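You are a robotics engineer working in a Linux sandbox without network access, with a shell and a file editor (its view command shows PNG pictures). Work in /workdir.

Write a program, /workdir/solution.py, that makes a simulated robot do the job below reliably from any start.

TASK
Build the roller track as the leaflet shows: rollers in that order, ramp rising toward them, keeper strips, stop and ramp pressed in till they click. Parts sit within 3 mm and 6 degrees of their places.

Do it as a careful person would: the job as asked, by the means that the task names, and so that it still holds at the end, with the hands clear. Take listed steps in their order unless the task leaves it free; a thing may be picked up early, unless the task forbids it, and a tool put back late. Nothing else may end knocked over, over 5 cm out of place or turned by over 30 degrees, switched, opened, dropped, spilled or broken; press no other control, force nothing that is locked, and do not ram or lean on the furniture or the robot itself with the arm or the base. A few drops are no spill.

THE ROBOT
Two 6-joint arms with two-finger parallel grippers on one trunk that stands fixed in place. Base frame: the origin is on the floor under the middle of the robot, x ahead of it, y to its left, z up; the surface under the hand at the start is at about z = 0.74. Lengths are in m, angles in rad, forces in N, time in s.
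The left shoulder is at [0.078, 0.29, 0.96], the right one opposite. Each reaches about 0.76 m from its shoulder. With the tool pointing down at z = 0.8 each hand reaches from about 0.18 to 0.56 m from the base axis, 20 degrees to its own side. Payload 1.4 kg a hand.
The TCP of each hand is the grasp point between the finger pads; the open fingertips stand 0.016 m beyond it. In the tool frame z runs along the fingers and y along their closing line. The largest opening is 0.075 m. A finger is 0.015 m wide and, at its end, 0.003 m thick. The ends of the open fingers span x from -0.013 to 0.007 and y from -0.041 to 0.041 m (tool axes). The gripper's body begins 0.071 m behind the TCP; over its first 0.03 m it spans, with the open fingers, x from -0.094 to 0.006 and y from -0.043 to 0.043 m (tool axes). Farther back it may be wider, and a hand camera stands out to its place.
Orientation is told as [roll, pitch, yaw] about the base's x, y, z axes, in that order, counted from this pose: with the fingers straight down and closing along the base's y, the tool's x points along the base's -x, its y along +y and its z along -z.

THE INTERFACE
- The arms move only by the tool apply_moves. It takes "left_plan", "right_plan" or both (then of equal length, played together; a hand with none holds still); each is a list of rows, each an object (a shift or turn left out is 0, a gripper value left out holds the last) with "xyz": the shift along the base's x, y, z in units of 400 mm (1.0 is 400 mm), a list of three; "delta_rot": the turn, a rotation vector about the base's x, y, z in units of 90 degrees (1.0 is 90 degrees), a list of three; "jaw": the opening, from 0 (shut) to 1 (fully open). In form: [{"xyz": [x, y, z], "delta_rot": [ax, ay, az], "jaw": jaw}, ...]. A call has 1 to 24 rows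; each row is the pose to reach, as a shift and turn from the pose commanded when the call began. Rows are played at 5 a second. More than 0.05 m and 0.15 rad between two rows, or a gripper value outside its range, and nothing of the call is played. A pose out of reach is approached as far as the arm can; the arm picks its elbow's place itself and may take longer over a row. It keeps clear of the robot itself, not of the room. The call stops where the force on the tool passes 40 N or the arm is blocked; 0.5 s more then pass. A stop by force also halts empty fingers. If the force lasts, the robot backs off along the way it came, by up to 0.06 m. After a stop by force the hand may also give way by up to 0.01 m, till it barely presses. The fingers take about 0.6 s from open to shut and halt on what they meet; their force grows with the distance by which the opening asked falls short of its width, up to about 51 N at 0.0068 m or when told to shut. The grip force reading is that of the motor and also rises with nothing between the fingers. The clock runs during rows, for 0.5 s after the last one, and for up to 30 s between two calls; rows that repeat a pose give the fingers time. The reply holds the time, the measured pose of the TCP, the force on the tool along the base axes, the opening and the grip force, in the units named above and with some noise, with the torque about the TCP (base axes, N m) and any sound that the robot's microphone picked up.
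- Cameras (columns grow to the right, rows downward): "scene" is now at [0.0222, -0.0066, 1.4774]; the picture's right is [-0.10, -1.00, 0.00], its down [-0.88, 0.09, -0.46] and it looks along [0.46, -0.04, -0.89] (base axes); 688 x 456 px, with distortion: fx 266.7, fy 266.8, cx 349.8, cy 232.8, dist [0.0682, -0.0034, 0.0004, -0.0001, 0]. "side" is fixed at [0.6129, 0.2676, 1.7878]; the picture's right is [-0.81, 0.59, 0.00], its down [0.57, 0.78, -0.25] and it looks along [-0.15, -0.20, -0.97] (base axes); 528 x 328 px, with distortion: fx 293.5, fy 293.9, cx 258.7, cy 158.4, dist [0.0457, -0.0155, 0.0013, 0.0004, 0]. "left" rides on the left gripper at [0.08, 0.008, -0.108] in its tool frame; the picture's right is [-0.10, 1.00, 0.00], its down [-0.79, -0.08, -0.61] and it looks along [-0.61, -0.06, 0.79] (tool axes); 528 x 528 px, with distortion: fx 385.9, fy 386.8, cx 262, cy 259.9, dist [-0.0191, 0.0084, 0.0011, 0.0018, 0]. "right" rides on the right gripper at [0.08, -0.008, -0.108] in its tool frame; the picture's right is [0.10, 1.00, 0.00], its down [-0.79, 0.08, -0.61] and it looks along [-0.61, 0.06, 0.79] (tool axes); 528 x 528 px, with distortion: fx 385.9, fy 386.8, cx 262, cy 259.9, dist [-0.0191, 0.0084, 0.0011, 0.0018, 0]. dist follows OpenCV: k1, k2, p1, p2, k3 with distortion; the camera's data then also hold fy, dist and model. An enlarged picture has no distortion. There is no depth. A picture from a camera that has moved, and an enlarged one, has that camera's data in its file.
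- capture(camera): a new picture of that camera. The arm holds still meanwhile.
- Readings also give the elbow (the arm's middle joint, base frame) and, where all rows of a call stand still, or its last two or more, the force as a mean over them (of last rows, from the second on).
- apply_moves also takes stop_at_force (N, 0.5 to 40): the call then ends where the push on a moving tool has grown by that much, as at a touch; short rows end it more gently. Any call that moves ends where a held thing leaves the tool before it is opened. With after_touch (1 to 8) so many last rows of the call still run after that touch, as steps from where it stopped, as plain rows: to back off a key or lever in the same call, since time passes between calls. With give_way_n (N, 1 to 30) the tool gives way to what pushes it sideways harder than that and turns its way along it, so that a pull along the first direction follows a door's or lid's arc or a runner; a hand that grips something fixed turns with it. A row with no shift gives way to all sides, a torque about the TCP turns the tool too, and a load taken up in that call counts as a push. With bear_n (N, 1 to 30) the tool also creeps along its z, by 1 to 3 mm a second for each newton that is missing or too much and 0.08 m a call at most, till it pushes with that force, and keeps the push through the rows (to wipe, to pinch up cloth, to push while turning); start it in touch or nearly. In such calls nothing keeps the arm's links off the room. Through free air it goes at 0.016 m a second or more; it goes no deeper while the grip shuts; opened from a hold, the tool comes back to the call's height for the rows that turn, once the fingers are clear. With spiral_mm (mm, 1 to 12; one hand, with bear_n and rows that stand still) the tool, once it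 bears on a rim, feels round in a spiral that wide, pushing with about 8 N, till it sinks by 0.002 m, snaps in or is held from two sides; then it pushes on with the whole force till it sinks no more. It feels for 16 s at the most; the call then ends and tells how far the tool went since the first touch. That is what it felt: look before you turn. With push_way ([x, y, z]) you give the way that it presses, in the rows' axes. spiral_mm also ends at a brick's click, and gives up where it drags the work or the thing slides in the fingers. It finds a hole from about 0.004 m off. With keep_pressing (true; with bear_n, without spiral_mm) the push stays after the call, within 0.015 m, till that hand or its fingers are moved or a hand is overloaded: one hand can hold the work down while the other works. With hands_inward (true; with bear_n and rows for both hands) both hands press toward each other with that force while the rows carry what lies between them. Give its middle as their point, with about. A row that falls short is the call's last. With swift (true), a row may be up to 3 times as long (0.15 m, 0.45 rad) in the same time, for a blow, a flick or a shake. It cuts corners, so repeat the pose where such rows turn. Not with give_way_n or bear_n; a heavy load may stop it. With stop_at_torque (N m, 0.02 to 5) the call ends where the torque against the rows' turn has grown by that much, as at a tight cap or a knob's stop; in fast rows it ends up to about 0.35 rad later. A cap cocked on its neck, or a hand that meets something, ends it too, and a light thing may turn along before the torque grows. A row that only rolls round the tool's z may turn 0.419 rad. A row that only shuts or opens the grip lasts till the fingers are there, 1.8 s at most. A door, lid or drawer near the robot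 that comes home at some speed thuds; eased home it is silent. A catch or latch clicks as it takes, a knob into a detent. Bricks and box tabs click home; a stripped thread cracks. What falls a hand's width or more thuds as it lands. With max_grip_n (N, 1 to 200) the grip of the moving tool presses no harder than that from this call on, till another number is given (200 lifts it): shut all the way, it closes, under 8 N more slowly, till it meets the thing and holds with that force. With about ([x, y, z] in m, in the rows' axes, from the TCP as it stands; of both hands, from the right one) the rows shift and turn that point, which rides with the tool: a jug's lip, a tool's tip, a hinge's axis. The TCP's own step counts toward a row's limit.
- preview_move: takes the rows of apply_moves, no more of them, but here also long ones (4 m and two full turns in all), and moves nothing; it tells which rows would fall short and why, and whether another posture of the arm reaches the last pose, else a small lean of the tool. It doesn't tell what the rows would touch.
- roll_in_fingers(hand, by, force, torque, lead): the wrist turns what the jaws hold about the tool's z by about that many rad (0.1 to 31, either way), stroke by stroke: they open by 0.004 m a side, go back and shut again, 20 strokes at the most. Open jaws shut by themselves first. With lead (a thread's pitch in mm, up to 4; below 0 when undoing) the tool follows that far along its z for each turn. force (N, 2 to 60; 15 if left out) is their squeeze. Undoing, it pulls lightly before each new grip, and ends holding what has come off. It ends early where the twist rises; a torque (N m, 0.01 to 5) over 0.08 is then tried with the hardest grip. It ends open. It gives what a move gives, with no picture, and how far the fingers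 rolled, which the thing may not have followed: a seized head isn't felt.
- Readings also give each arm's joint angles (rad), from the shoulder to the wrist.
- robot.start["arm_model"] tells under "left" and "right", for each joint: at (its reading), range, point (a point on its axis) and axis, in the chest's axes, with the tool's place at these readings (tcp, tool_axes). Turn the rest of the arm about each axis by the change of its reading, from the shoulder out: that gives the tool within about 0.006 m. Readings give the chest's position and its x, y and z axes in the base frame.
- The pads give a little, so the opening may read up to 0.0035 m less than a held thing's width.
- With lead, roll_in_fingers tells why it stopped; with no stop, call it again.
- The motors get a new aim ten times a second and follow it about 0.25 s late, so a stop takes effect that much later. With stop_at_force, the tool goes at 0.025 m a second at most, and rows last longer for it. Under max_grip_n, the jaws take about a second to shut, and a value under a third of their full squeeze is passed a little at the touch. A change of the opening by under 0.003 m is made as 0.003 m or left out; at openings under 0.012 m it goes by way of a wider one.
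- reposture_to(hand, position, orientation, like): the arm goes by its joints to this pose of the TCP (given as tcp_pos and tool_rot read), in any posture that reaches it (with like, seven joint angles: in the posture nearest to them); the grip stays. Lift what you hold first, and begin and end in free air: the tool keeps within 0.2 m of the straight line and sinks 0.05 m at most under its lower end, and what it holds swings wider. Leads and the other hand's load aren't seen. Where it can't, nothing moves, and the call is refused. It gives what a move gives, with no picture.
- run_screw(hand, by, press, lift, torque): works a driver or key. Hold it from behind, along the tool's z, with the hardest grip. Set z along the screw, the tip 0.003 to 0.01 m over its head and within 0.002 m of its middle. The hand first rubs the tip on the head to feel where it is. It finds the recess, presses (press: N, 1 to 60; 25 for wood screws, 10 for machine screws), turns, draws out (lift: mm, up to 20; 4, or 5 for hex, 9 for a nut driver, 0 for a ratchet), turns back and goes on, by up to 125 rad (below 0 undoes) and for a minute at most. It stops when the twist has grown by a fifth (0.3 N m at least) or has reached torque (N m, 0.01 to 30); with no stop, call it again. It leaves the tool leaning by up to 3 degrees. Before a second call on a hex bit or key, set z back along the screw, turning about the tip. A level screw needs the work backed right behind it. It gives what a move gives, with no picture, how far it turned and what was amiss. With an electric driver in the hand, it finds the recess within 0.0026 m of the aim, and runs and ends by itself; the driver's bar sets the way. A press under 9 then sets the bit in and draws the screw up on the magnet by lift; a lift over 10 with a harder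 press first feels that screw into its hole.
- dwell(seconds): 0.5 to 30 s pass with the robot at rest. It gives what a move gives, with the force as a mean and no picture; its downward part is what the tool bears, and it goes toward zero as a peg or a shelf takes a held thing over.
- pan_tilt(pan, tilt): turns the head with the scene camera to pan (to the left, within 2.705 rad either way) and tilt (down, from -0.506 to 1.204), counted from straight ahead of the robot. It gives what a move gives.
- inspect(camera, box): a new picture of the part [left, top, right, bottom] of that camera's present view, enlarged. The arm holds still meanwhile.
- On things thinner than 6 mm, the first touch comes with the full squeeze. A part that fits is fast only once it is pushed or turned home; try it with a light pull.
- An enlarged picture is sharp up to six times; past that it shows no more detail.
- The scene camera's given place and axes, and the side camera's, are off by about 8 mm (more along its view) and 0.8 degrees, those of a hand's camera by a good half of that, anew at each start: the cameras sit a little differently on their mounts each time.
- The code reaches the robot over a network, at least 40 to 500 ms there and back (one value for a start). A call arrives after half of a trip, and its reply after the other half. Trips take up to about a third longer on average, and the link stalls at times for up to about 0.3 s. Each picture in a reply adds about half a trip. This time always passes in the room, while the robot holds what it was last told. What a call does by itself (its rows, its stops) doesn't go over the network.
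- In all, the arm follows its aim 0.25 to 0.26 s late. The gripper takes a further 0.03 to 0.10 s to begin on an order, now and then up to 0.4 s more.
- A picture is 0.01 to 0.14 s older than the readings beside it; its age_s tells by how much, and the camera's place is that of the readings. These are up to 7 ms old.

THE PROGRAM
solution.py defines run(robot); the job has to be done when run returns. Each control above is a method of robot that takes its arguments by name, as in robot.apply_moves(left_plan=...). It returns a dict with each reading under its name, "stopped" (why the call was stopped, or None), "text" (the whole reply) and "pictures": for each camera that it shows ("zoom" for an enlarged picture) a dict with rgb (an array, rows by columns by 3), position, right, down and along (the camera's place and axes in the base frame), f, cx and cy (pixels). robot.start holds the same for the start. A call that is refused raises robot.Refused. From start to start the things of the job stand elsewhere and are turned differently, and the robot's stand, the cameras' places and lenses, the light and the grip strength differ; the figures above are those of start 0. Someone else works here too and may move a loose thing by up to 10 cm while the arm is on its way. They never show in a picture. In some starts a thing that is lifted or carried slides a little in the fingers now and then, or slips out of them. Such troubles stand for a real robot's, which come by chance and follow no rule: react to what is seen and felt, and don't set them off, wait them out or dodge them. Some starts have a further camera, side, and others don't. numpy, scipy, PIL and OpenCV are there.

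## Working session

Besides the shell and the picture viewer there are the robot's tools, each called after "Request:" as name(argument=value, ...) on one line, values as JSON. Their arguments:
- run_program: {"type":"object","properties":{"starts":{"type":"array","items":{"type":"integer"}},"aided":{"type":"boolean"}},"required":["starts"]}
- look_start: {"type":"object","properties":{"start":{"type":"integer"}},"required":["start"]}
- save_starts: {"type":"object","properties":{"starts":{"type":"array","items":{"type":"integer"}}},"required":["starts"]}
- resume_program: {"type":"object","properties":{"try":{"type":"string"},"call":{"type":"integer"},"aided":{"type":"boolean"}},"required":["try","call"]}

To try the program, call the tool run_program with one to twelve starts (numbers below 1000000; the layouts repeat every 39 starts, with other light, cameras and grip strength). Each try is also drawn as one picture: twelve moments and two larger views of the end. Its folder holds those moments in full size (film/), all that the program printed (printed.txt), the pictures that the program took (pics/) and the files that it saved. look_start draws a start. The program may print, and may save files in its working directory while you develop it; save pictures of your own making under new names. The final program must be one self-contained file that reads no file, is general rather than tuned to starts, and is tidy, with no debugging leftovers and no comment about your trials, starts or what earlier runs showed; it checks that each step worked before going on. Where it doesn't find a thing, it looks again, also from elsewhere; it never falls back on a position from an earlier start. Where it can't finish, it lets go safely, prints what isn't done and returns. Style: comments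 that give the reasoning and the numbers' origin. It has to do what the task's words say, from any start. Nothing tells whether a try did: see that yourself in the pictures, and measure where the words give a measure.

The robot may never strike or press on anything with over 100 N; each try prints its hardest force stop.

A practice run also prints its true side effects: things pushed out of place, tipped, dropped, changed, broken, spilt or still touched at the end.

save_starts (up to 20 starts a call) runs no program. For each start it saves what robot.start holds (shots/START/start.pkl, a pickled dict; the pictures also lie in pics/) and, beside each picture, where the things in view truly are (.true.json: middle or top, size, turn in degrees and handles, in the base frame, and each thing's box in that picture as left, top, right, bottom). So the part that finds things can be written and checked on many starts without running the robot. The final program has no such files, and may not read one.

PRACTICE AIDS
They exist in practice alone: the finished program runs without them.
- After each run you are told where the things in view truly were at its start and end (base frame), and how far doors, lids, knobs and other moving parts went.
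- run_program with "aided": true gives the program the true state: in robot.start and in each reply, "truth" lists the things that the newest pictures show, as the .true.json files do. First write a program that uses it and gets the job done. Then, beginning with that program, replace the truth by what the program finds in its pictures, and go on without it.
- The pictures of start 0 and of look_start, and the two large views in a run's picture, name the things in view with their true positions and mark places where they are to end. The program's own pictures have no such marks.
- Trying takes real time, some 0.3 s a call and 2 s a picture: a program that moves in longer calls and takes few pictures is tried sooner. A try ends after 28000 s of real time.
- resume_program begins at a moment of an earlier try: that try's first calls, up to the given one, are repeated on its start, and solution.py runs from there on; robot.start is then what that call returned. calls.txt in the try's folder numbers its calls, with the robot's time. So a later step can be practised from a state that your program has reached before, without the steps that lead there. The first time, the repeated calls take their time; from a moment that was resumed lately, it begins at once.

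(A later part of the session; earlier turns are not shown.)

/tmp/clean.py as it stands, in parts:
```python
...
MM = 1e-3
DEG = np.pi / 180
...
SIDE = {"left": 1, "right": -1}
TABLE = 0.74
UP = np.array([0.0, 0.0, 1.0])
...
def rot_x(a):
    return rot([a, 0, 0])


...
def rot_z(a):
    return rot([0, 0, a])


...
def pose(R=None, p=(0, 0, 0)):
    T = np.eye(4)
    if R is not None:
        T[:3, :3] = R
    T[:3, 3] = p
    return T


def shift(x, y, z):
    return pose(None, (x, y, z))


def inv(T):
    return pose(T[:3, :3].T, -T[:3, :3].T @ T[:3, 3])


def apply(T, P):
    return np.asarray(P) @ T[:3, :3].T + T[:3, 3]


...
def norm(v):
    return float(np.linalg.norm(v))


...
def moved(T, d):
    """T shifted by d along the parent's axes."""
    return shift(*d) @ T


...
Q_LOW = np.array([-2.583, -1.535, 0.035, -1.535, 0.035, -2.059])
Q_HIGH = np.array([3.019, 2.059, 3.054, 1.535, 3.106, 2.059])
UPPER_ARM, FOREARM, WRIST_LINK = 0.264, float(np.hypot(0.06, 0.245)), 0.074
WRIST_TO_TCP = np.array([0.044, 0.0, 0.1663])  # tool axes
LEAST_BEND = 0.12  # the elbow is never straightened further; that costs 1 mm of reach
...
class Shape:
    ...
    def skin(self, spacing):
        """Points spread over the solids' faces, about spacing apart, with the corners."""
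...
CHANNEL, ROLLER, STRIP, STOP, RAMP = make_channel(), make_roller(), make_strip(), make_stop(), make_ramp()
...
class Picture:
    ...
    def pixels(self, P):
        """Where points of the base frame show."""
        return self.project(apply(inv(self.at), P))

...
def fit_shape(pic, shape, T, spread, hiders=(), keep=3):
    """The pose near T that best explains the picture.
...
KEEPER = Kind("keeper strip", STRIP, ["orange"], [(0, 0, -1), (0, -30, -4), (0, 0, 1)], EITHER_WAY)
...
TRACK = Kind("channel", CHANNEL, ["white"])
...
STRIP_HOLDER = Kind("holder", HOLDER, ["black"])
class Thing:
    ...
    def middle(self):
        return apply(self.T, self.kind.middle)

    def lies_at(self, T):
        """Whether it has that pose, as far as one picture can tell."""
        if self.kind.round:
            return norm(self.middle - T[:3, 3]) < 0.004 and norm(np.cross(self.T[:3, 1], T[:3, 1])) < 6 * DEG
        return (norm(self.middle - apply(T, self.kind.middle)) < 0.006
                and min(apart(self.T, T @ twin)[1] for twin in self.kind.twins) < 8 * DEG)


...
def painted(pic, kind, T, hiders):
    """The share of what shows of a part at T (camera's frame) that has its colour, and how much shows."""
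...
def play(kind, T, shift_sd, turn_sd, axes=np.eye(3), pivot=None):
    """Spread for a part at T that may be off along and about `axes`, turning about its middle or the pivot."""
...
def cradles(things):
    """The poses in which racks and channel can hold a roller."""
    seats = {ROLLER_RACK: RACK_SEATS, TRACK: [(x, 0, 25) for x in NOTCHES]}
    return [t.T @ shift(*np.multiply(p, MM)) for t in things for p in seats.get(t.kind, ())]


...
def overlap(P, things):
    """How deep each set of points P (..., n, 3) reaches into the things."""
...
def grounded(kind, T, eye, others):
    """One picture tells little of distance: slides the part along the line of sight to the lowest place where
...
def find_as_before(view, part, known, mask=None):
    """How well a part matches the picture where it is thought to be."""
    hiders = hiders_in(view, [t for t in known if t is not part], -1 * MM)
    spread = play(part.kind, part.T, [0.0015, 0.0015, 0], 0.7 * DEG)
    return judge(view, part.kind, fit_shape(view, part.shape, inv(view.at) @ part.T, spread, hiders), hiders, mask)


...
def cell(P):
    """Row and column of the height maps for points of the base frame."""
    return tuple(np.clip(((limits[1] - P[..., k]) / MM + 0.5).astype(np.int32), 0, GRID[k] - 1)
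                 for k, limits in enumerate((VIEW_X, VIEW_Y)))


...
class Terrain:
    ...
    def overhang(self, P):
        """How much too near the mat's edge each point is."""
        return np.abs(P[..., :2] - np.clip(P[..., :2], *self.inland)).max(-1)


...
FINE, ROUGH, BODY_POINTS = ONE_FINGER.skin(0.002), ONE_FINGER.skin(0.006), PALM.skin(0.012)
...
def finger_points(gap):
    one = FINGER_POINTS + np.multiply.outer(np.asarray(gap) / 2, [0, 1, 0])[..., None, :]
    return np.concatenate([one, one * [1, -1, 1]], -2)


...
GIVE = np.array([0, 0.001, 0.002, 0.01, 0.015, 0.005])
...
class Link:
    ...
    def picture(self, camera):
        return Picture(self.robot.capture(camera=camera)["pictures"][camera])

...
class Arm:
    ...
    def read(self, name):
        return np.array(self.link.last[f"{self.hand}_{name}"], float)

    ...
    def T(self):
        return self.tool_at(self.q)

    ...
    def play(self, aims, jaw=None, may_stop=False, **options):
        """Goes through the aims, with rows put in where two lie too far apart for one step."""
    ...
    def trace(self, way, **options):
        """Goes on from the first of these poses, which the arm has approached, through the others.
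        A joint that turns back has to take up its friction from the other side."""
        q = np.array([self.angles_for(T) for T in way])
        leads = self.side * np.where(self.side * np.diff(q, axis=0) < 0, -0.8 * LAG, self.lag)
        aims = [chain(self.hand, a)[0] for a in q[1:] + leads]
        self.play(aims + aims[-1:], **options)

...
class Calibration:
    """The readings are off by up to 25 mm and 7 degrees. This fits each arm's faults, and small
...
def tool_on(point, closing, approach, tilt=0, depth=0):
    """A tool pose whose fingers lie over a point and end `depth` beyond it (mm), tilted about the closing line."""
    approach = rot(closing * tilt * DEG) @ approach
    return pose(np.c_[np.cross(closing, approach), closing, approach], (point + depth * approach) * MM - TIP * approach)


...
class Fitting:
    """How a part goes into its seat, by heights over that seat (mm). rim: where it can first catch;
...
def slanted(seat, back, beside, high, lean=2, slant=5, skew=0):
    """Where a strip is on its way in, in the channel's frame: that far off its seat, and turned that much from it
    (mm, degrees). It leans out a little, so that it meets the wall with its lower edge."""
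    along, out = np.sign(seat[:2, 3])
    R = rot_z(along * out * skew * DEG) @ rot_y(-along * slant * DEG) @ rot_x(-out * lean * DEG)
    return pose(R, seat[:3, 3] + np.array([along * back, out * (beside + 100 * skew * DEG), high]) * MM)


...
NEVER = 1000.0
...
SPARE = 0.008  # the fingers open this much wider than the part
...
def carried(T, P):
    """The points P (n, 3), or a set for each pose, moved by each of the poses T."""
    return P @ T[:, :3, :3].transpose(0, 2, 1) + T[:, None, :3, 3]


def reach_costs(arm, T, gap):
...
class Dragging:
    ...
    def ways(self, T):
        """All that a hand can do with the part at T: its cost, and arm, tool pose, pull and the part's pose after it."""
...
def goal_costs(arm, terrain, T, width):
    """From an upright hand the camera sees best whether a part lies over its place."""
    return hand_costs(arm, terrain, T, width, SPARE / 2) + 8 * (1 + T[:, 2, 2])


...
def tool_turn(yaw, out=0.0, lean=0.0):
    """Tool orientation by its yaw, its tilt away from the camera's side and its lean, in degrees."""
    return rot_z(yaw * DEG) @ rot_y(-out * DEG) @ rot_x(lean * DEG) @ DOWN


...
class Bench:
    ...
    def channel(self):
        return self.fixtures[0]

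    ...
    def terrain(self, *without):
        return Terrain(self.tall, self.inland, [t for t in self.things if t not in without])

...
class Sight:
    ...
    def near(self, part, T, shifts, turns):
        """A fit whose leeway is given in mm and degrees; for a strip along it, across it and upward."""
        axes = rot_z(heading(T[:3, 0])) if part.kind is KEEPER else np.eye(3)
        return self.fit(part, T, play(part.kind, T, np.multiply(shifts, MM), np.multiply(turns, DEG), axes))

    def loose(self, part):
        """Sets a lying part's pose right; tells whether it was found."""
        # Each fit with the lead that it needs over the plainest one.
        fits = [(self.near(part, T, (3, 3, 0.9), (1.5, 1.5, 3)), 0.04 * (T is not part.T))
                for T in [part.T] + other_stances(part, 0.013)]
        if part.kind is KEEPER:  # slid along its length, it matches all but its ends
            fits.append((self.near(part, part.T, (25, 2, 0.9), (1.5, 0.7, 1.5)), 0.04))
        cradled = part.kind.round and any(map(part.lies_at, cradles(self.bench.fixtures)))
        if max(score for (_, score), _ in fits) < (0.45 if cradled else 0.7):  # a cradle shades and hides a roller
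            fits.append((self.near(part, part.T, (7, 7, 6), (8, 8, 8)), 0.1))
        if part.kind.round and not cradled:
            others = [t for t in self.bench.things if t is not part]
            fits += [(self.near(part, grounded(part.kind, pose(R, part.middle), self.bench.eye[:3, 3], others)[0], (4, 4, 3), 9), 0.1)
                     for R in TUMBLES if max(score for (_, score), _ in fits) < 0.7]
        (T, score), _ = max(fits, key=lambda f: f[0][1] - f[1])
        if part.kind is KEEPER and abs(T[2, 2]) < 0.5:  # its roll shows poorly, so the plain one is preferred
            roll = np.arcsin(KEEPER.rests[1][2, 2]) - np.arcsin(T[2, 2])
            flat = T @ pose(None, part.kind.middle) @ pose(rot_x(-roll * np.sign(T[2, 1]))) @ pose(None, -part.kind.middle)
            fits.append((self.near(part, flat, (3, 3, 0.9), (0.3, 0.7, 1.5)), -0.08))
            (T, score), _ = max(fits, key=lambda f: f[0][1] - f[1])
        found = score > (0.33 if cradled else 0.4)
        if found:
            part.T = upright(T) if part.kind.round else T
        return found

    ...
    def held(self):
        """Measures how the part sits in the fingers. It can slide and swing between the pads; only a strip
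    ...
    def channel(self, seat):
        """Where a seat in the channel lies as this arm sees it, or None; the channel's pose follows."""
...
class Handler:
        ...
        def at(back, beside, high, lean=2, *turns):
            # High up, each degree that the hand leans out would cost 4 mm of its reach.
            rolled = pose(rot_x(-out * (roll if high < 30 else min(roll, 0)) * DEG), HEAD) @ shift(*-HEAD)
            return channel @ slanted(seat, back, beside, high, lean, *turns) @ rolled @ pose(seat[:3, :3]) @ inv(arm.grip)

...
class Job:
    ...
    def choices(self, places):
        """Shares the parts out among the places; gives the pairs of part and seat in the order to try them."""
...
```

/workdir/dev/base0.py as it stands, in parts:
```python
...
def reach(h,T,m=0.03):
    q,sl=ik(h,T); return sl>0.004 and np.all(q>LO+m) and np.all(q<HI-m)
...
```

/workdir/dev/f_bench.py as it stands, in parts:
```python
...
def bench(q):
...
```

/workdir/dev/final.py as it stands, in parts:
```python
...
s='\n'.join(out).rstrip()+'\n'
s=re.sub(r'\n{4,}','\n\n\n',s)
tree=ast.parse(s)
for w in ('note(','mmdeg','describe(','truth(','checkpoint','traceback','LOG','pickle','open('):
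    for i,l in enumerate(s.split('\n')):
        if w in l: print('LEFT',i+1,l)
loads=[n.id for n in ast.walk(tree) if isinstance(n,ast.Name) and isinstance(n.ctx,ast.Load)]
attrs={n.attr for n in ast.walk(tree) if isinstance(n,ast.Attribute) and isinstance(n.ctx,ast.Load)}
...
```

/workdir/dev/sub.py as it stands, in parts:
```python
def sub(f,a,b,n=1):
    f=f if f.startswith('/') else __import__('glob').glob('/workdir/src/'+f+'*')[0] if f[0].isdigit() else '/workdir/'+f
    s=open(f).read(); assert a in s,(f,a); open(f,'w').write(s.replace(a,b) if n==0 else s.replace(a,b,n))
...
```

```bash
sed -n 2760,3061p /tmp/clean.py
```

```text
        else:  # no block, so no groove
            arm.glide(arm.T, top)
            return 1
        end = back + off_by(low)[0]
        down = at(end - 3, -1, -1, 0, 0)
        arm.glide(low, down, 0.003)
        if off_by(down)[2] > 9:  # it rides on the lip, which is 11 mm high
            arm.glide(arm.T, top)
            return 1
        arm.glide(down, at(end, 0, 2, 0, 0))
        return 0

    def insert(self, arm, seat):
        part, fit = arm.held, FITS[arm.held.shape]
        aim, roll = moved(seat, fit.drop * UP), 0
        # The camera tells least how a long part points and rolls, and how far off a small one is. So these are varied.
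        for skew, nearer in ((1, 0), (1.6, 1.7), (0.3, -1.7), (1, 3.2), (2.2, -3.2), (-1, 0)):
            goal, lift = self.line_up(arm, self.bench.channel.T @ aim, aim)
            if part.kind is KEEPER:
                missed = self.slot_in(arm, goal @ inv(aim), seat, skew, roll)
                roll = np.clip(roll + 4 * missed, -12, 12)
            else:
                T = goal @ inv(arm.grip)
                T = moved(T, nearer * MM * unit(np.cross(UP, T[:3, 1])))
                missed = not self.sink(arm, T, fit.rim - fit.drop, fit.deep - fit.drop, lift, (0.0015, 0.003))
            if not missed:
                break
        else:
            raise Trouble(f"the {part.kind.name} doesn't go in")
        self.let_go(arm, SPARE * 0.6)
        part.T = self.bench.channel.T @ (shift(*seat[:3, 3]) if part.kind.round else seat)
        arm.fingers(max(arm.gap, 0.04))
        sight = Sight(self.bench, arm)
        sight.channel(seat)
        if not sight.sits(part, seat):
            sight.loose(part)
            raise Trouble(f"the {part.kind.name} is not in its seat")

    def set_down(self, arm, goal):
        _, lift = self.line_up(arm, moved(goal, 0.012 * UP), None)
        self.sink(arm, goal @ inv(arm.grip), 0.006, 0.0, lift + 0.012)
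        self.let_go(arm)

    def put_away(self, arm):
        """Sets what the hand holds on the mat, however it is held."""
        terrain = self.bench.terrain()
        points = np.vstack([hand_points(arm.gap)[::4], apply(arm.grip, arm.held.kind.skin[::5])])
        # The hand tilts as far as it must to lay a roller or a strip nearly flat.
        length = arm.grip[:3, :3] @ (Y * arm.held.kind.round + X * (arm.held.kind is KEEPER))
        out = min((0, 20, -20, 40, -40), key=lambda out: max(abs(tool_turn(0, out)[2] @ length), 0.2))
        tools = np.array([pose(R, (x, y, TABLE - (points @ R[2]).min())) for yaw in range(0, 360, 45)
                          for R in [tool_turn(yaw, out)] for x in np.arange(0.24, 0.58, 0.03) for y in np.arange(-0.6, 0.6, 0.03)])
        P = carried(tools, points)
        blocked = (terrain.room(P) < len(MARGINS)) | ~self.bench.mat[cell(P)] & (P[..., 2] < TABLE + 0.04)
        costs = reach_costs(arm, tools, arm.gap + SPARE) + blocked.sum(1) + 10 * np.abs(tools[:, 0, 3] - 0.35)
        costs += 30 * terrain.overhang(tools @ np.append(apply(arm.grip, arm.held.kind.middle), 1)) + np.abs(tools[:, 1, 3])
        T = tools[costs.argmin()]
        arm.travel(moved(T, 0.04 * UP), terrain)
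        arm.approach(moved(T, 0.015 * UP))
        arm.glide(moved(T, 0.015 * UP), T, 0.004, may_stop=True)
        self.let_go(arm)

    def press(self, part, along, limit):
        """Presses on a part, `along` off its middle, with the shut fingertips till it snaps or the force
        reads the limit. Tells whether it snapped, and how far above its seat the first touch came."""
        bench, terrain, top = self.bench, self.bench.terrain(part), np.array([along, 0, FITS[part.shape].top])
        spot = apply(part.T, top)
        tools = [fingertips_on(arm, spot, (0, 8, 16, 24, -12, -24)) for arm in self.arms]
        costs = np.array([goal_costs(arm, terrain, T, np.zeros(len(T))) for arm, T in zip(self.arms, tools)])
        k, i = np.unravel_index(costs.argmin(), costs.shape)
        arm, T = self.trying = self.arms[k], tools[k][i]
        bench.park(bench.other(arm))
        arm.travel(moved(T, (0.016 + RUN_UP) * UP), bench.terrain(), jaw=0.0)
        arm.settle(moved(T, 0.016 * UP), tries=1)
        seat = Sight(bench, arm).channel(part.seat)
        if seat is None:
            raise Trouble("the channel is not where it was")
        T = moved(T, apply(seat, top) - spot)
        above = moved(T, 0.016 * UP)
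        arm.settle(above)
        snaps = bench.link.snaps
        arm.glide(above, moved(T, -0.007 * UP), 0.004)
        q, touch = arm.q, arm.T
        high = (touch - T)[2, 3]
        # The strips lie near the channel's edge, so the push leans 6 degrees toward its middle, lest it tip.
        way = bench.channel.T[:3, :3] @ unit([0, -0.1 * np.sign(part.seat[1, 3]), -1])
        push, force = 4.0, 0.0
        while -0.005 < high < 0.008 and bench.link.snaps == snaps and force < limit and push < 50 and not arm.adrift:
            push, was = push + np.clip((limit + 1 - force) / 2, 1.5, 7), push
            arm.bear(q, np.outer(np.linspace(was, push, 3)[1:], way))
            force = norm(arm.read("ft_force"))
        # The arm eases off slowly: the channel is light, and a hand that springs back drags it along.
        if not arm.adrift:
            arm.bear(q, np.outer(np.linspace(push, 0, 6)[1:], way))
        arm.glide(touch, moved(above, 0.02 * UP))
        return bench.link.snaps > snaps, high

    def move(self, plan, trust):
        """Takes a part a stage toward its seat, and tells whether it is there."""
        bench, part = self.bench, plan.part
        arm = next((arm for arm in self.arms if arm.held is part), None)
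        if arm is None:
            arm, i = self.look_over(plan, trust)
            if arm is None:
                return True
            self.pick(arm, part, plan.grasps, i)
        for _ in range(4):
            what, T, i = plan.next_stop(arm)
            if what is None:
                break
            if what == "air":
                arm = self.hand_over(arm, T, plan.grasps, i)
                continue
            if what == "goal" or part.kind.round:
                self.insert(arm, moved(inv(bench.channel.T) @ T, -FITS[part.shape].drop * UP))
            else:
                self.set_down(arm, T)
            return what == "goal"
        self.put_away(arm)
        raise Trouble(f"no way on for the {part.kind.name}")

    def get_clear(self):
        """After a trouble: the hands go up and away, and keep only what they still surely hold."""
        if self.trying:
            self.trying[0].shunned.append(self.trying[1])
        for arm in sorted(self.arms, key=lambda arm: arm.retreat is None):
            if arm.held and arm.gap < arm.width - 0.005:
                arm.held = None
            if arm.retreat is not None:
                self.withdraw(arm)
            elif arm.T[2, 3] < TABLE + 0.1:
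                if not arm.held:
                    arm.fingers(arm.gap + SPARE, may_stop=True)
                arm.nudge(0.05 * UP, 6, may_stop=True)


# ---------------------------------------------------------------- the job

MOST_STAGES, MOST_TROUBLES = 80, 30  # a smooth job takes about 20 stages
SETBACKS = (Trouble, ValueError, IndexError, cv2.error)  # an odd picture may also upset a computation


class Lost(Trouble):
    """A part is nowhere to be seen."""


class Job:
    def __init__(self, robot):
        self.bench = Bench(robot)
        self.handler = Handler(self.bench)
        self.doubted = []  # seats in which a part would not go home
        self.pops = 0  # those that have been seen to
        self.failures = {}  # by part

    def undone(self, places=PLACES):
        sitting = [self.bench.sitting(seat) for _, seat in places]
        return [place for place, part in zip(places, sitting) if not (part and (part.fast or part.kind.round))]

    def prepare(self):
        """The fixtures are the yardstick for the arms, so none may move while they are measured."""
        for _ in range(3):
            self.bench.survey()
            if self.bench.calibrate() and not self.bench.review():
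                return
        raise Trouble("the hands' cameras don't make out the bench")

    def choices(self, places):
        """Shares the parts out among the places; gives the pairs of part and seat in the order to try them."""
        bench, ranked = self.bench, []
        for kind in dict.fromkeys(kind for kind, _ in places):
            # A seated roller may have to move on, to free the only notch that another one can be brought to.
            parts = [p for p in bench.parts if p.kind is kind and (p.seat is None or kind.round)]
            seats = [seat for k, seat in places if k is kind and (kind.round or not bench.sitting(seat))]
            if not parts or not seats:
                continue
            costs = rough_costs(bench, kind, parts, seats)
            costs += 5 * (costs > 0) * np.array([[p.seat is not None] for p in parts])
            for i, j in zip(*linear_sum_assignment(costs)):
                part, seat, cost = parts[i], seats[j], costs[i, j]
                others = [p for p in bench.parts if p is not part and p in bench.things]
                if bench.sitting(seat) is part:
                    continue
                # Rollers that need a free notch on their way go first. Of the strips, the standing ones
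                # are in the way of the others, and so is one that lies on another.
                rank = -cost if kind.round else cost - 30 * part.T[2, 2] - 1000 * (part.middle[2] - TABLE)
                rank += 20 * self.failures.get(part, 0) - 500 * (cost == 0) - 1000 * (part not in bench.things)
                place = apply(bench.channel.T @ seat, kind.middle)
                ranked.append((rank + 200 * any(norm(p.middle - place) < 0.02 for p in others), part, seat))
        if not ranked:
            raise Lost("a part is missing")
        return [choice[1:] for choice in sorted(ranked, key=lambda choice: choice[0])]

    def plan_for(self, choices):
        """A plan that brings one of the parts to its seat, or else one that makes a part easier to take."""
        bench = self.bench
        for part, seat in choices:
            plan = Plan(bench, part, seat)
            if part not in bench.things or plan.first_step()[1]:
                return plan
        for part, seat in choices:
            # What has been tried in vain counts against either way.
            detour = Detour(bench, part, seat)
            cost = detour.first_step()[0] + 5 * self.failures.get(part, 0)
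            if cost > 12:  # dragging takes that much at least
                dragging = Dragging(bench, part, seat)
                if dragging.way and dragging.cost + 3 * len(part.trail) < cost:
                    return dragging
            if cost < NEVER or part.lies_at(bench.channel.T @ seat):
                return detour
        raise Trouble(f"no hand reaches the {choices[0][0].kind.name}")

    def press_home(self, part):
        """One that doesn't snap is pressed harder and at other spots. If it lies low and still stays silent,
        it was home before, given that a snap is unaccounted for or that putting it in anew hasn't helped."""
        link, heights = self.bench.link, []
        for along, limit in zip((0, 0.052, -0.052) if part.kind is KEEPER else (0, 0), (33, 37, 37)):
            part.fast, high = self.handler.press(part, along, limit)
            heights.append(high)
            if part.fast:
                return
        heard = link.snaps - link.pops > sum(other.fast for other in self.bench.seated)
        part.fast = np.abs(heights).max() < 0.004 and (heard or any(seat is part.seat for seat in self.doubted))
        if not part.fast:
            self.doubted.append(part.seat)
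            part.seat = None
            raise Trouble(f"the {part.kind.name} doesn't click")

    def stage(self, places):
        """One stage of work on these places."""
        bench = self.bench
        for arm in bench.arms:
            if arm.held and (self.failures.get(arm.held, 0) % 3 == 2 or all(arm.held.kind is not kind for kind, _ in places)):
                self.handler.put_away(arm)
                bench.review()
        for _, seat in self.undone(places):
            if bench.sitting(seat) and not any(arm.held for arm in bench.arms):
                return self.press_home(bench.sitting(seat))
        choices = self.choices(places)
        choices = [(part, seat) for part, seat in choices if part not in bench.things or bench.astray(part)] or choices
        plan = self.plan_for(choices)
        part, seat = plan.part, plan.seat
        part.seat, snaps = None, bench.link.snaps
        try:
            if isinstance(plan, Dragging):
                return self.handler.drag(plan)
            there = self.handler.move(plan, all(seat is not other for other in self.doubted))
        except Trouble:
            self.failures[part] = self.failures.get(part, 0) + 1
            raise
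        if there:
            part.seat, part.fast = seat, bench.link.snaps > snaps and not part.kind.round
            bench.move_channel(bench.channel.T)

    def work(self):
        troubles, upset = 0, False
        for _ in range(MOST_STAGES):
            try:
                if upset:
                    self.handler.get_clear()
                    self.bench.review()
                    upset = False
                if self.bench.link.pops > self.pops:  # the sound doesn't tell which part came out
                    self.pops = self.bench.link.pops
                    for part in self.bench.seated:
                        part.fast = False
                    self.bench.review()
                places = next((step for step in STEPS if self.undone(step)), None)
                if places is None:
                    return
                self.handler.trying = None
                self.stage(places)
                if not self.undone(places):  # a look at the whole before the next step
                    self.bench.review()
            except SETBACKS as trouble:
                troubles, upset = troubles + (6 if isinstance(trouble, Lost) else 1), True
                if troubles > MOST_TROUBLES:
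                    raise

    def leave(self):
        """Hands empty and clear of the work."""
        with suppress(Trouble):
            if any(arm.held or arm.T[2, 3] < TABLE + 0.1 for arm in self.bench.arms):
                self.handler.get_clear()
        for arm in self.bench.arms:
            with suppress(Trouble):
                if arm.held:
                    self.handler.put_away(arm)
                self.bench.park(arm)


def run(robot):
    job = Job(robot)
    try:
        job.prepare()
        job.work()
    except SETBACKS as trouble:
        print("Gave up:", trouble)
    finally:
        job.leave()
    undone = job.undone()
    print("Not done: " + ", ".join(kind.name for kind, _ in undone) if undone else "The roller track is built.")
```

```bash
cd /workdir; for f in src/*.py; do awk -v f=$(basename $f) 'length($0)>120 && $0 !~ /^ *(note\(|keep\(|LOG\[|checkpoint\()/ {print f":"FNR": "$0}' $f; done; cat dev/sub.py; head -12 src/10_geom.py; for f in src/*.py; do echo "== $f"; head -2 $f | cut -c1-80; tail -3 $f | cut -c1-60 | cat -A | cut -c1-60; done
```

```text
15_arm.py:41:     bend = np.arccos(np.clip((span ** 2 - UPPER_ARM ** 2 - FOREARM ** 2) / (2 * UPPER_ARM * FOREARM), -1, np.cos(LEAST_BEND)))
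15_arm.py:53:     out, high = 0.02 + np.sin(leans) @ (UPPER_ARM, FOREARM, WRIST_LINK), np.cos(leans) @ (UPPER_ARM, FOREARM, WRIST_LINK)
15_arm.py:56:                     @ Rotation.from_rotvec(np.outer(flat[:, 5], [0, 1, 0])).as_matrix() @ [[1, 0, 0], [0, 0, -s], [0, s, 0]])
15_arm.py:57:     T[:, :3, 3] = np.c_[0.06 + out * np.cos(flat[:, 0]), s * (0.3 - out * np.sin(flat[:, 0])), 0.96 + high] + T[:, :3, :3] @ WRIST_TO_TCP
15_arm.py:65:     (0, 0, 10, 7, 1), (0, 12, -55, 12, 1), (-45, 12, -50, 12, 1), (-85, 12, -55, 13, 1), (0, 32, -78, 13, 0), (-85, 32, -78, 13, 0))]
30_vision.py:86:             self._detail = cv2.dilate(np.linalg.norm(self.tone - cv2.GaussianBlur(self.tone, (0, 0), 2.0), axis=2), np.ones((3, 3)))
40_things.py:166:             if norm(middle + ray * (seat[2, 3] - middle[2]) - seat[:3, 3]) < 0.006 and abs(T[:3, 1] @ seat[:3, 1]) > 0.98:
45_survey.py:59:         scores.append(cv2.filter2D(small, -1, (kernel / kernel.sum()).astype(np.float32), borderType=cv2.BORDER_CONSTANT))
45_survey.py:223:     places = [(view.ground(u, TABLE + 0.025)[0], (5, 5, 0), rot_z(0)) for u, _, _ in best_boxes(mask, 38, 38, 2, 30 * DEG)]
45_survey.py:225:         places += [(apply(channel.T, [x, 0, 0.028]), (13, 4, 0), channel.T[:3, :3]) for x in np.arange(-0.2, 0.21, 0.04)]
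45_survey.py:232:         fits = [fit_shape(view, kind.shape, inv(view.at) @ T, play(kind, T, np.multiply(leeway, MM), 8 * DEG, axes), hiders, 2)
45_survey.py:254:         if kind is KEEPER and overlap(apply(ways[0], kind.skin[::2]), [t for t in near if t.kind is not STRIP_HOLDER]) > 0:
45_survey.py:286:     mask = (mask & ((area if kind is not KEEPER else cv2.dilate(area, np.ones((21, 1)), iterations=3)) > 0)).astype(np.uint8)
55_arm.py:11: ARM_DOUBT = np.r_[np.array([12, 8, 6]) * MM, np.array([0.8, 1.2, 0.8]) * DEG, np.array([0.7, 1.3, 1.3, 3.5, 2, 2.5]) * DEG,
55_arm.py:109:         leeway = np.minimum(np.minimum(q - Q_LOW, Q_HIGH - q).min(1), np.where(straight > 0, straight, 4 * (slack - 0.008)))
55_arm.py:113:             rooms = [body_room(self.hand, at, q[i], np.broadcast_to(gap, len(T))[i]) for at in (T[i], tool_poses(self.hand, q[i]))]
60_calibration.py:10:         s.edges += list(np.c_[apply(t.T, E[:, :3]), apply(t.T, E[:, 3:6]), E[:, 6:9] @ R.T, E[:, 9:12] @ R.T, E[:, 12:]])
62_grasps.py:63:                 yield grasp(tool_on(point, Y, -UP, tilt), 13.2, cost, tool_on(point, R @ Y, R @ -UP, tilt), 13.2 + lean / 8)
62_grasps.py:134: FITS = {ROLLER: Fitting(14, 0, 2.5), STRIP: Fitting(29, 5, 9, 39), STOP: Fitting(29, 4, 12, 71), RAMP: Fitting(29, 10, 14, 40.5)}
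65_plan.py:40:         room = terrain.room(carried(T[i], BODY_POINTS if step == "body" else finger_points(width[i] + spare * (step == "open"))))
65_plan.py:64:     P = np.concatenate([P, P[:, P[0, :, 2] > 0] - 0.03 * UP, np.broadcast_to(BODY_POINTS[::4], (len(P),) + BODY_POINTS[::4].shape)], 1)
65_plan.py:126:         held_fast = part.lies_at(bench.channel.T @ seat) or part.kind.round and any(map(part.lies_at, cradles(bench.fixtures)))
65_plan.py:142:             if (self.rest.room(P) < 3).sum(1).max() <= rubbing and self.bench.mat[cell(P[-1])].mean() >= min(on_mat, 0.9):
65_plan.py:147:         return min(np.maximum(0.25 - arm.leeway(T @ self.grasps.at[self.good], self.grasps.span[self.good]), 0).min() for arm in self.bench.arms)
65_plan.py:166:         """All that a hand can do with the part at T: its cost, and arm, tool pose, pull and the part's pose after it."""
65_plan.py:173:                 again = any(far < 0.015 and turn < 5 * DEG for far, turn in (apart(end, was) for was in self.part.trail))
65_plan.py:190:                 if len(starts) < 5 and all(np.dot(apart(end[1], other[1]), (1, 0.1)) > 0.04 + 0.02 * depth for other in starts):
65_plan.py:237:             self.onward = np.array([c + g.cost[i] + self.to_go(k, g.held[i], g.width[i], c).min(0) for k, c in enumerate(there)])
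65_plan.py:247:                 costs = reach_costs(arm, tools, widths + 3 * SPARE) + NEVER * (low | (wrist[:, 1] * SIDE[arm.hand] < 0.02))
65_plan.py:255:                 rows.append(goal_costs(arm, self.terrain, tools, widths) + np.interp(leeway, (-0.3, 0.03, 0.25), (40, 2, 0)))
70_bench.py:16:     wedge = np.round(pic.pixels(apply(tool, np.array([(10, 0, 35), (10, 32, -50), (10, -32, -50)]) * MM))).astype(np.int32)
70_bench.py:146:         if any(p.fast and (p is part or p.kind is KEEPER and abs(p.seat[0, 3] - part.seat[0, 3]) < 0.1) for p in self.seated):
70_bench.py:149:         return painted(view, part.kind, inv(view.at) @ part.T, hiders)[1] > 0.6 and find_as_before(view, part, self.things) < 0.15
70_bench.py:200:         points = [apply(t.T, t.kind.middle + k * t.shape.hull.max(0) * X) for t in self.fixtures for k in (0, -0.4, 0.4, -0.8, 0.8)]
75_sight.py:40:         """The share of the part's colour round it that it leaves unexplained; that shows up a fit on the wrong edges."""
75_sight.py:80:             fits += [(self.near(part, grounded(part.kind, pose(R, part.middle), self.bench.eye[:3, 3], others)[0], (4, 4, 3), 9), 0.1)
75_sight.py:85:             flat = T @ pose(None, part.kind.middle) @ pose(rot_x(-roll * np.sign(T[2, 1]))) @ pose(None, -part.kind.middle)
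75_sight.py:142:             guesses = [(grip, *rest) for rest in ((((1.5, 0.15, 1), (0.2, 2, 0.2)), 0), (slipped, 0.04)) for grip in grips]
75_sight.py:162:             spread = play(TRACK, T, np.multiply(shifts, MM), np.array([0.3, 0.3, yaw]) * DEG, T[:3, :3], (T @ seat)[:3, 3])
80_work.py:33:         """Sets a lying part's pose right. A low camera may have something in its way, so it also looks from higher up."""
80_work.py:206:                 arm.trace([moved(T, rot_z(3 * np.pi * t) @ [radius * min(1, 6 * t, 6 - 6 * t), 0, level]) for t in turns])
80_work.py:224:             return channel @ slanted(seat, back, beside, high, lean, *turns) @ rolled @ pose(seat[:3, :3]) @ inv(arm.grip)
80_work.py:302:                           for R in [tool_turn(yaw, out)] for x in np.arange(0.24, 0.58, 0.03) for y in np.arange(-0.6, 0.6, 0.03)])
80_work.py:306:         costs += 30 * terrain.overhang(tools @ np.append(apply(arm.grip, arm.held.kind.middle), 1)) + np.abs(tools[:, 1, 3])
90_job.py:99:             if arm.held and (self.failures.get(arm.held, 0) % 3 == 2 or all(arm.held.kind is not kind for kind, _ in places)):
def sub(f,a,b,n=1):
    f=f if f.startswith('/') else __import__('glob').glob('/workdir/src/'+f+'*')[0] if f[0].isdigit() else '/workdir/'+f
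    s=open(f).read(); assert a in s,(f,a); open(f,'w').write(s.replace(a,b) if n==0 else s.replace(a,b,n))
def between(f,a,b,new):
    f=__import__('glob').glob('/workdir/src/'+f+'*')[0]
    s=open(f).read(); i=s.index(a); j=s.index(b,i) if b else len(s); open(f,'w').write(s[:i]+new+s[j:])
from contextlib import suppress
from functools import cache, cached_property
from itertools import product

import cv2
import numpy as np
from scipy.ndimage import distance_transform_edt
from scipy.optimize import linear_sum_assignment
from scipy.spatial import ConvexHull
from scipy.spatial.transform import Rotation

MM = 1e-3
== src/10_geom.py
from contextlib import suppress
from functools import cache, cached_property
def heading(v):$
    return float(np.arctan2(v[1], v[0]))$
$
== src/15_arm.py

# ---------------------------------------------------------------- the arm's geo
    masses = np.array([0, 1.2, 1.0, 0.4, 0.35, 0.8])$
    centres = np.vstack([P[0], (P[1:4] + P[2:5]) / 2, P[4], 
    return np.array([np.cross(masses[i:] @ (centres[i:] - P[
== src/20_shape.py

# ---------------------------------------------------------------- shapes
        """Distance of each point from the shape (a lower bo
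        return np.min([(P @ E[:, :3].T + E[:, 3]).max(1) for
$
== src/25_parts.py

# The parts' sizes, in mm, are measured from enlarged pictures of them.
    s.solid(drum(32, -200, -88, 8)[:, [0, 2, 1]] - [44, 0, 0
    s.solid(box(9, 108, -22, 22, -140, -98))  # the camera o
    return s.done()$
== src/30_vision.py

# ---------------------------------------------------------------- pictures
    fits = [refine(pic, shape, T, spread, xi, hiders) for xi
    return max(fits, key=lambda f: f.share - 0.002 * f.strai
$
== src/40_things.py

# ---------------------------------------------------------------- the things on
    # An overlap of 1 mm is within the error of the poses. A
    k = np.argmin(lifts + 15 * np.maximum(depth - MM, 0) + 2
    return moved(T, ray * lifts[k]), 4 * max(depth[k] - 0.00
== src/45_survey.py

# ---------------------------------------------------------------- the view from
        if part:$
            found.append(part)$
    return found$
== src/50_terrain.py


$
def hand_points(gap):$
    return np.vstack([finger_points(gap), BODY_POINTS])$
== src/55_arm.py


        torques = np.array(forces) @ levers.T$
        angles = q + torques * (1 / STIFFNESS + GIVE) + np.c
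        self.play([chain(self.hand, a)[0] for a in [*angles,
== src/60_calibration.py


        note(" cal %.2f" % bench.share, [(k, round(float(f.s
        self.solve()$
        return len(self.sights) - count$
== src/62_grasps.py


# The lower end passes the wall's top 4 mm outside of it, an
WAY_IN = (10, 8.5, 51, 0), (10, -2.5, 20, 2), (10, -2.5, 11,
FITS = {ROLLER: Fitting(14, 0, 2.5), STRIP: Fitting(29, 5, 9
== src/65_plan.py


$
    def next_stop(self, arm):$
        return None, None, None$
== src/70_bench.py


                    seen[-1] += calibration.see_fixtures(arm
            self.park(arm)$
        return min(seen) >= 6$
== src/75_sight.py


        R, p = rot_z(heading(T[:3, 0])), (T @ seat)[:3, 3]$
        self.bench.move_channel(pose(R, [*(p - R @ seat[:3, 
        return T @ seat$
== src/80_work.py


                if not arm.held:$
                    arm.fingers(arm.gap + SPARE, may_stop=Tr
                arm.nudge(0.05 * UP, 6, may_stop=True)$
== src/90_job.py


        job.leave()$
    undone = job.undone()$
    print("Not done: " + ", ".join(kind.name for kind, _ in 
```

```bash
cd /workdir; cat > /tmp/wrap.py <<'EOF'
exec(open('/workdir/dev/sub.py').read())
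sub('10','from contextlib import suppress\n','''"""Builds the roller track: rollers, keeper strips, stop and ramp, in the leaflet's order.

Every thing on the bench has a shape here, and is found by fitting that shape's edges to a picture.
1. Survey. With the arms aside, the scene camera finds channel, racks, holders and parts.
2. Calibration. The arms' readings are off by far more than the fits allow, so each hand looks at the
   fixtures from a dozen poses, and a model of its arm is fitted to that.
3. Work, a stage at a time. A plan takes a part to its seat straight, by way of the mat or of the other
   hand, or first drags it within reach. The hand's camera checks before each grasp, after it, over the
   seat and after letting go. Strips, stop and ramp are then pressed till they are heard to click.
4. After any trouble the hands get clear, the bench is surveyed anew, and the work goes on from there.

Lengths are in m and angles in rad, unless MM or DEG or a comment says otherwise. Poses are 4 x 4 matrices.
Scores run from 0 to 1; a right fit mostly has over 0.6, and a wrong one under 0.3. Costs only rank choices.
"""
from contextlib import suppress
''')
sub('15','''    bend = np.arccos(np.clip((span ** 2 - UPPER_ARM ** 2 - FOREARM ** 2) / (2 * UPPER_ARM * FOREARM), -1, np.cos(LEAST_BEND)))
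''','''    cosine = (span ** 2 - UPPER_ARM ** 2 - FOREARM ** 2) / (2 * UPPER_ARM * FOREARM)
    bend = np.arccos(np.clip(cosine, -1, np.cos(LEAST_BEND)))
''')
sub('15','''    out, high = 0.02 + np.sin(leans) @ (UPPER_ARM, FOREARM, WRIST_LINK), np.cos(leans) @ (UPPER_ARM, FOREARM, WRIST_LINK)
''','''    links = UPPER_ARM, FOREARM, WRIST_LINK
    out, high = 0.02 + np.sin(leans) @ links, np.cos(leans) @ links
''')
sub('15','''.as_matrix() @ [[1, 0, 0], [0, 0, -s], [0, s, 0]])
''','''.as_matrix()
                    @ [[1, 0, 0], [0, 0, -s], [0, s, 0]])
''')
sub('15','''    T[:, :3, 3] = np.c_[0.06 + out * np.cos(flat[:, 0]), s * (0.3 - out * np.sin(flat[:, 0])), 0.96 + high] + T[:, :3, :3] @ WRIST_TO_TCP
''','''    wrists = np.c_[0.06 + out * np.cos(flat[:, 0]), s * (0.3 - out * np.sin(flat[:, 0])), 0.96 + high]
    T[:, :3, 3] = wrists + T[:, :3, :3] @ WRIST_TO_TCP
''')
sub('15','''(-85, 12, -55, 13, 1), (0, 32, -78, 13, 0), (-85, 32, -78, 13, 0))]
''','''(-85, 12, -55, 13, 1),
    (0, 32, -78, 13, 0), (-85, 32, -78, 13, 0))]
''')
sub('30','''            self._detail = cv2.dilate(np.linalg.norm(self.tone - cv2.GaussianBlur(self.tone, (0, 0), 2.0), axis=2), np.ones((3, 3)))
''','''            fine = self.tone - cv2.GaussianBlur(self.tone, (0, 0), 2.0)
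            self._detail = cv2.dilate(np.linalg.norm(fine, axis=2), np.ones((3, 3)))
''')
sub('40','''            if norm(middle + ray * (seat[2, 3] - middle[2]) - seat[:3, 3]) < 0.006 and abs(T[:3, 1] @ seat[:3, 1]) > 0.98:
''','''            off = middle + ray * (seat[2, 3] - middle[2]) - seat[:3, 3]
            if norm(off) < 0.006 and abs(T[:3, 1] @ seat[:3, 1]) > 0.98:
''')
sub('45','''        scores.append(cv2.filter2D(small, -1, (kernel / kernel.sum()).astype(np.float32), borderType=cv2.BORDER_CONSTANT))
''','''        kernel = (kernel / kernel.sum()).astype(np.float32)
        scores.append(cv2.filter2D(small, -1, kernel, borderType=cv2.BORDER_CONSTANT))
''')
sub('45','''(5, 5, 0), rot_z(0)) for u, _, _ in best_boxes''','''(5, 5, 0), rot_z(0))
              for u, _, _ in best_boxes''')
sub('45','''channel.T[:3, :3]) for x in np.arange(-0.2, 0.21, 0.04)]''','''channel.T[:3, :3])
                   for x in np.arange(-0.2, 0.21, 0.04)]''')
sub('45','''        fits = [fit_shape(view, kind.shape, inv(view.at) @ T, play(kind, T, np.multiply(leeway, MM), 8 * DEG, axes), hiders, 2)
''','''        fits = [fit_shape(view, kind.shape, inv(view.at) @ T,
                          play(kind, T, np.multiply(leeway, MM), 8 * DEG, axes), hiders, 2)
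''')
sub('45','''        if kind is KEEPER and overlap(apply(ways[0], kind.skin[::2]), [t for t in near if t.kind is not STRIP_HOLDER]) > 0:
''','''        props = [t for t in near if t.kind is not STRIP_HOLDER]
        if kind is KEEPER and overlap(apply(ways[0], kind.skin[::2]), props) > 0:
''')
sub('45','''    mask = (mask & ((area if kind is not KEEPER else cv2.dilate(area, np.ones((21, 1)), iterations=3)) > 0)).astype(np.uint8)
''','''    if kind is KEEPER:  # one may reach a little beyond the free mat
        area = cv2.dilate(area, np.ones((21, 1)), iterations=3)
    mask = (mask & (area > 0)).astype(np.uint8)
''')
sub('55','''np.array([0.8, 1.2, 0.8]) * DEG, np.array([0.7, 1.3, 1.3, 3.5, 2, 2.5]) * DEG,
                  0.5 * GIVE + 0.0007, np.array''','''np.array([0.8, 1.2, 0.8]) * DEG,
                  np.array([0.7, 1.3, 1.3, 3.5, 2, 2.5]) * DEG, 0.5 * GIVE + 0.0007,
                  np.array''')
sub('55','''        leeway = np.minimum(np.minimum(q - Q_LOW, Q_HIGH - q).min(1), np.where(straight > 0, straight, 4 * (slack - 0.008)))
''','''        straight = np.where(straight > 0, straight, 4 * (slack - 0.008))
        leeway = np.minimum(np.minimum(q - Q_LOW, Q_HIGH - q).min(1), straight)
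''')
sub('55','''np.broadcast_to(gap, len(T))[i]) for at in''','''np.broadcast_to(gap, len(T))[i])
                     for at in''')
sub('60','''        s.edges += list(np.c_[apply(t.T, E[:, :3]), apply(t.T, E[:, 3:6]), E[:, 6:9] @ R.T, E[:, 9:12] @ R.T, E[:, 12:]])
''','''        s.edges += list(np.c_[apply(t.T, E[:, :3]), apply(t.T, E[:, 3:6]),
                              E[:, 6:9] @ R.T, E[:, 9:12] @ R.T, E[:, 12:]])
''')
sub('62','''13.2, cost, tool_on(point, R @ Y''','''13.2, cost,
                            tool_on(point, R @ Y''')
sub('62','''STRIP: Fitting(29, 5, 9, 39), STOP:''','''STRIP: Fitting(29, 5, 9, 39),
        STOP:''')
sub('65','''        room = terrain.room(carried(T[i], BODY_POINTS if step == "body" else finger_points(width[i] + spare * (step == "open"))))
''','''        points = BODY_POINTS if step == "body" else finger_points(width[i] + spare * (step == "open"))
        room = terrain.room(carried(T[i], points))
''')
sub('65','''    P = np.concatenate([P, P[:, P[0, :, 2] > 0] - 0.03 * UP, np.broadcast_to(BODY_POINTS[::4], (len(P),) + BODY_POINTS[::4].shape)], 1)
''','''    body = np.broadcast_to(BODY_POINTS[::4], (len(P),) + BODY_POINTS[::4].shape)
    P = np.concatenate([P, P[:, P[0, :, 2] > 0] - 0.03 * UP, body], 1)
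''')
sub('65','''        held_fast = part.lies_at(bench.channel.T @ seat) or part.kind.round and any(map(part.lies_at, cradles(bench.fixtures)))
''','''        cradled = part.kind.round and any(map(part.lies_at, cradles(bench.fixtures)))
        held_fast = cradled or part.lies_at(bench.channel.T @ seat)
''')
sub('65','''            if (self.rest.room(P) < 3).sum(1).max() <= rubbing and self.bench.mat[cell(P[-1])].mean() >= min(on_mat, 0.9):
''','''            free = (self.rest.room(P) < 3).sum(1).max() <= rubbing
            if free and self.bench.mat[cell(P[-1])].mean() >= min(on_mat, 0.9):
''')
sub('65','''        return min(np.maximum(0.25 - arm.leeway(T @ self.grasps.at[self.good], self.grasps.span[self.good]), 0).min() for arm in self.bench.arms)
''','''        tools, spans = T @ self.grasps.at[self.good], self.grasps.span[self.good]
        return min(np.maximum(0.25 - arm.leeway(tools, spans), 0).min() for arm in self.bench.arms)
''')
sub('65','''"""All that a hand can do with the part at T: its cost, and arm, tool pose, pull and the part's pose after it."""''',
 '''"""Each pull on the part at T: its cost, and arm, tool pose, pull and the part's pose after it."""''')
sub('65','''for far, turn in (apart(end, was) for was in self.part.trail))''','''
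                            for far, turn in (apart(end, was) for was in self.part.trail))''')
sub('65','turn < 5 * DEG \n','turn < 5 * DEG\n')
sub('65','''                if len(starts) < 5 and all(np.dot(apart(end[1], other[1]), (1, 0.1)) > 0.04 + 0.02 * depth for other in starts):
''','''                if len(starts) < 5 and all(np.dot(apart(end[1], other[1]), (1, 0.1)) > 0.04 + 0.02 * depth
                                           for other in starts):
''')
sub('65','''c).min(0) for k, c in enumerate(there)])''','''c).min(0)
                                    for k, c in enumerate(there)])''')
sub('65','''                costs = reach_costs(arm, tools, widths + 3 * SPARE) + NEVER * (low | (wrist[:, 1] * SIDE[arm.hand] < 0.02))
''','''                crossed = wrist[:, 1] * SIDE[arm.hand] < 0.02  # each wrist stays on its own side of the part
                costs = reach_costs(arm, tools, widths + 3 * SPARE) + NEVER * (low | crossed)
''')
sub('65','''                rows.append(goal_costs(arm, self.terrain, tools, widths) + np.interp(leeway, (-0.3, 0.03, 0.25), (40, 2, 0)))
''','''                way_in = np.interp(leeway, (-0.3, 0.03, 0.25), (40, 2, 0))
                rows.append(goal_costs(arm, self.terrain, tools, widths) + way_in)
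''')
sub('70','''    wedge = np.round(pic.pixels(apply(tool, np.array([(10, 0, 35), (10, 32, -50), (10, -32, -50)]) * MM))).astype(np.int32)
''','''    corners = np.array([(10, 0, 35), (10, 32, -50), (10, -32, -50)]) * MM
    wedge = np.round(pic.pixels(apply(tool, corners))).astype(np.int32)
''')
sub('70','''< 0.1) for p in self.seated):
            return False''','''< 0.1)
               for p in self.seated):
            return False''')
sub('70','''        return painted(view, part.kind, inv(view.at) @ part.T, hiders)[1] > 0.6 and find_as_before(view, part, self.things) < 0.15
''','''        in_view = painted(view, part.kind, inv(view.at) @ part.T, hiders)[1] > 0.6
        return in_view and find_as_before(view, part, self.things) < 0.15
''')
sub('70','''t.shape.hull.max(0) * X) for t in self.fixtures''','''t.shape.hull.max(0) * X)
                  for t in self.fixtures''')
sub('75','''"""The share of the part's colour round it that it leaves unexplained; that shows up a fit on the wrong edges."""''',
 '''"""The share of the part's colour round it that it leaves unexplained; that betrays a fit on wrong edges."""''')
sub('75','''            others = [t for t in self.bench.things if t is not part]
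            fits += [(self.near(part, grounded(part.kind, pose(R, part.middle), self.bench.eye[:3, 3], others)[0], (4, 4, 3), 9), 0.1)
''','''            others, eye = [t for t in self.bench.things if t is not part], self.bench.eye[:3, 3]
            fits += [(self.near(part, grounded(part.kind, pose(R, part.middle), eye, others)[0], (4, 4, 3), 9), 0.1)
''')
sub('75','''            flat = T @ pose(None, part.kind.middle) @ pose(rot_x(-roll * np.sign(T[2, 1]))) @ pose(None, -part.kind.middle)
''','''            flat = T @ pose(rot_x(-roll * np.sign(T[2, 1])), part.kind.middle) @ shift(*-part.kind.middle)
''')
sub('75','''            guesses = [(grip, *rest) for rest in ((((1.5, 0.15, 1), (0.2, 2, 0.2)), 0), (slipped, 0.04)) for grip in grips]
''','''            tight = (1.5, 0.15, 1), (0.2, 2, 0.2)
            guesses = [(grip, *rest) for rest in ((tight, 0), (slipped, 0.04)) for grip in grips]
''')
sub('75','''            spread = play(TRACK, T, np.multiply(shifts, MM), np.array([0.3, 0.3, yaw]) * DEG, T[:3, :3], (T @ seat)[:3, 3])
''','''            turns = np.array([0.3, 0.3, yaw]) * DEG
            spread = play(TRACK, T, np.multiply(shifts, MM), turns, T[:3, :3], (T @ seat)[:3, 3])
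''')
sub('80','''"""Sets a lying part's pose right. A low camera may have something in its way, so it also looks from higher up."""''',
 '''"""Sets a lying part's pose right. Something may be in a low camera's way, so it also looks from higher up."""''')
sub('80','''                arm.trace([moved(T, rot_z(3 * np.pi * t) @ [radius * min(1, 6 * t, 6 - 6 * t), 0, level]) for t in turns])
''','''                arm.trace([moved(T, rot_z(3 * np.pi * t) @ [radius * min(1, 6 * t, 6 - 6 * t), 0, level])
                           for t in turns])
''')
sub('80','''            return channel @ slanted(seat, back, beside, high, lean, *turns) @ rolled @ pose(seat[:3, :3]) @ inv(arm.grip)
''','''            strip = channel @ slanted(seat, back, beside, high, lean, *turns) @ rolled @ pose(seat[:3, :3])
            return strip @ inv(arm.grip)
''')
sub('80','''        tools = np.array([pose(R, (x, y, TABLE - (points @ R[2]).min())) for yaw in range(0, 360, 45)
                          for R in [tool_turn(yaw, out)] for x in np.arange(0.24, 0.58, 0.03) for y in np.arange(-0.6, 0.6, 0.03)])
''','''        turns = [tool_turn(yaw, out) for yaw in range(0, 360, 45)]
        tools = np.array([pose(R, (x, y, TABLE - (points @ R[2]).min()))
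                          for R in turns for x in np.arange(0.24, 0.58, 0.03) for y in np.arange(-0.6, 0.6, 0.03)])
''')
sub('80','''        costs += 30 * terrain.overhang(tools @ np.append(apply(arm.grip, arm.held.kind.middle), 1)) + np.abs(tools[:, 1, 3])
''','''        middles = tools @ np.append(apply(arm.grip, arm.held.kind.middle), 1)
        costs += 30 * terrain.overhang(middles) + np.abs(tools[:, 1, 3])
''')
sub('90','''            if arm.held and (self.failures.get(arm.held, 0) % 3 == 2 or all(arm.held.kind is not kind for kind, _ in places)):
''','''            # A part is taken anew if its hold has failed twice, and put by if its turn is over.
            if arm.held and (self.failures.get(arm.held, 0) % 3 == 2 or arm.held.kind not in dict(places)):
''')
EOF
python3 /tmp/wrap.py && python3 dev/final.py /tmp/clean.py; grep -n -B3 -A1 '^# ------' /tmp/clean.py | grep -c '^[0-9]*-$'; grep -n -i -E 'start [0-9]|trial|earlier|\brun\b|\bruns\b|was seen|showed|debug' /tmp/clean.py
```

```text
UNUSED _
UNUSED local next_stop arm
3116 lines; 0 over 120, longest 120
42
13:Scores run from 0 to 1; a right fit mostly has over 0.6, and a wrong one under 0.3. Costs only rank choices.
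1396:        self.lag, self.side, self.runs = LAG.copy(), np.ones(6), 0  # of the approaches at the present place
1572:        self.lag, self.runs = np.clip(0.5 * (self.lag + LAG), 0, 2 * LAG), 0
1581:    def approach(self, T, back=UP, run=RUN_UP, onward=None):
1584:        q, shares = self.angles_for(T), np.linspace(1, 0, int(run / 0.006) + 1)
1586:            stretch = [self.angles_for(moved(T, share * run * back)) for share in shares]
1591:        self.side, self.runs = side, self.runs * (side == self.side).all()
1601:            self.runs += 1
1602:            self.lag = self.lag + self.side * (self.angles_for(T) - self.q) / min(self.runs + 0.4, 4)
2004:        """The pulls that run into nothing, each with the pose after it. The part may come off what it lies on."""
2758:        arm.approach(moved(T, level * UP), run=lift + 0.012 - level)
3105:def run(robot):
```

```bash
cd /workdir; python3 - <<'EOF'
s=open('dev/final.py').read()
s=s.replace("tree=ast.parse(s)","s=re.sub(r'\\n+(# -----)',r'\\n\\n\\n\\1',s)\ntree=ast.parse(s)")
open('dev/final.py','w').write(s)
EOF
python3 dev/final.py; python3 - <<'EOF'
import time
t=time.time()
g={}
exec(compile(open('/workdir/solution.py').read(),'solution.py','exec'),g)
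print('import ok',time.time()-t)
EOF
cp solution.py dev/old/clean_a.py
```

```text
UNUSED _
UNUSED local next_stop arm
3119 lines; 0 over 120, longest 120
import ok 1.6347346305847168
```

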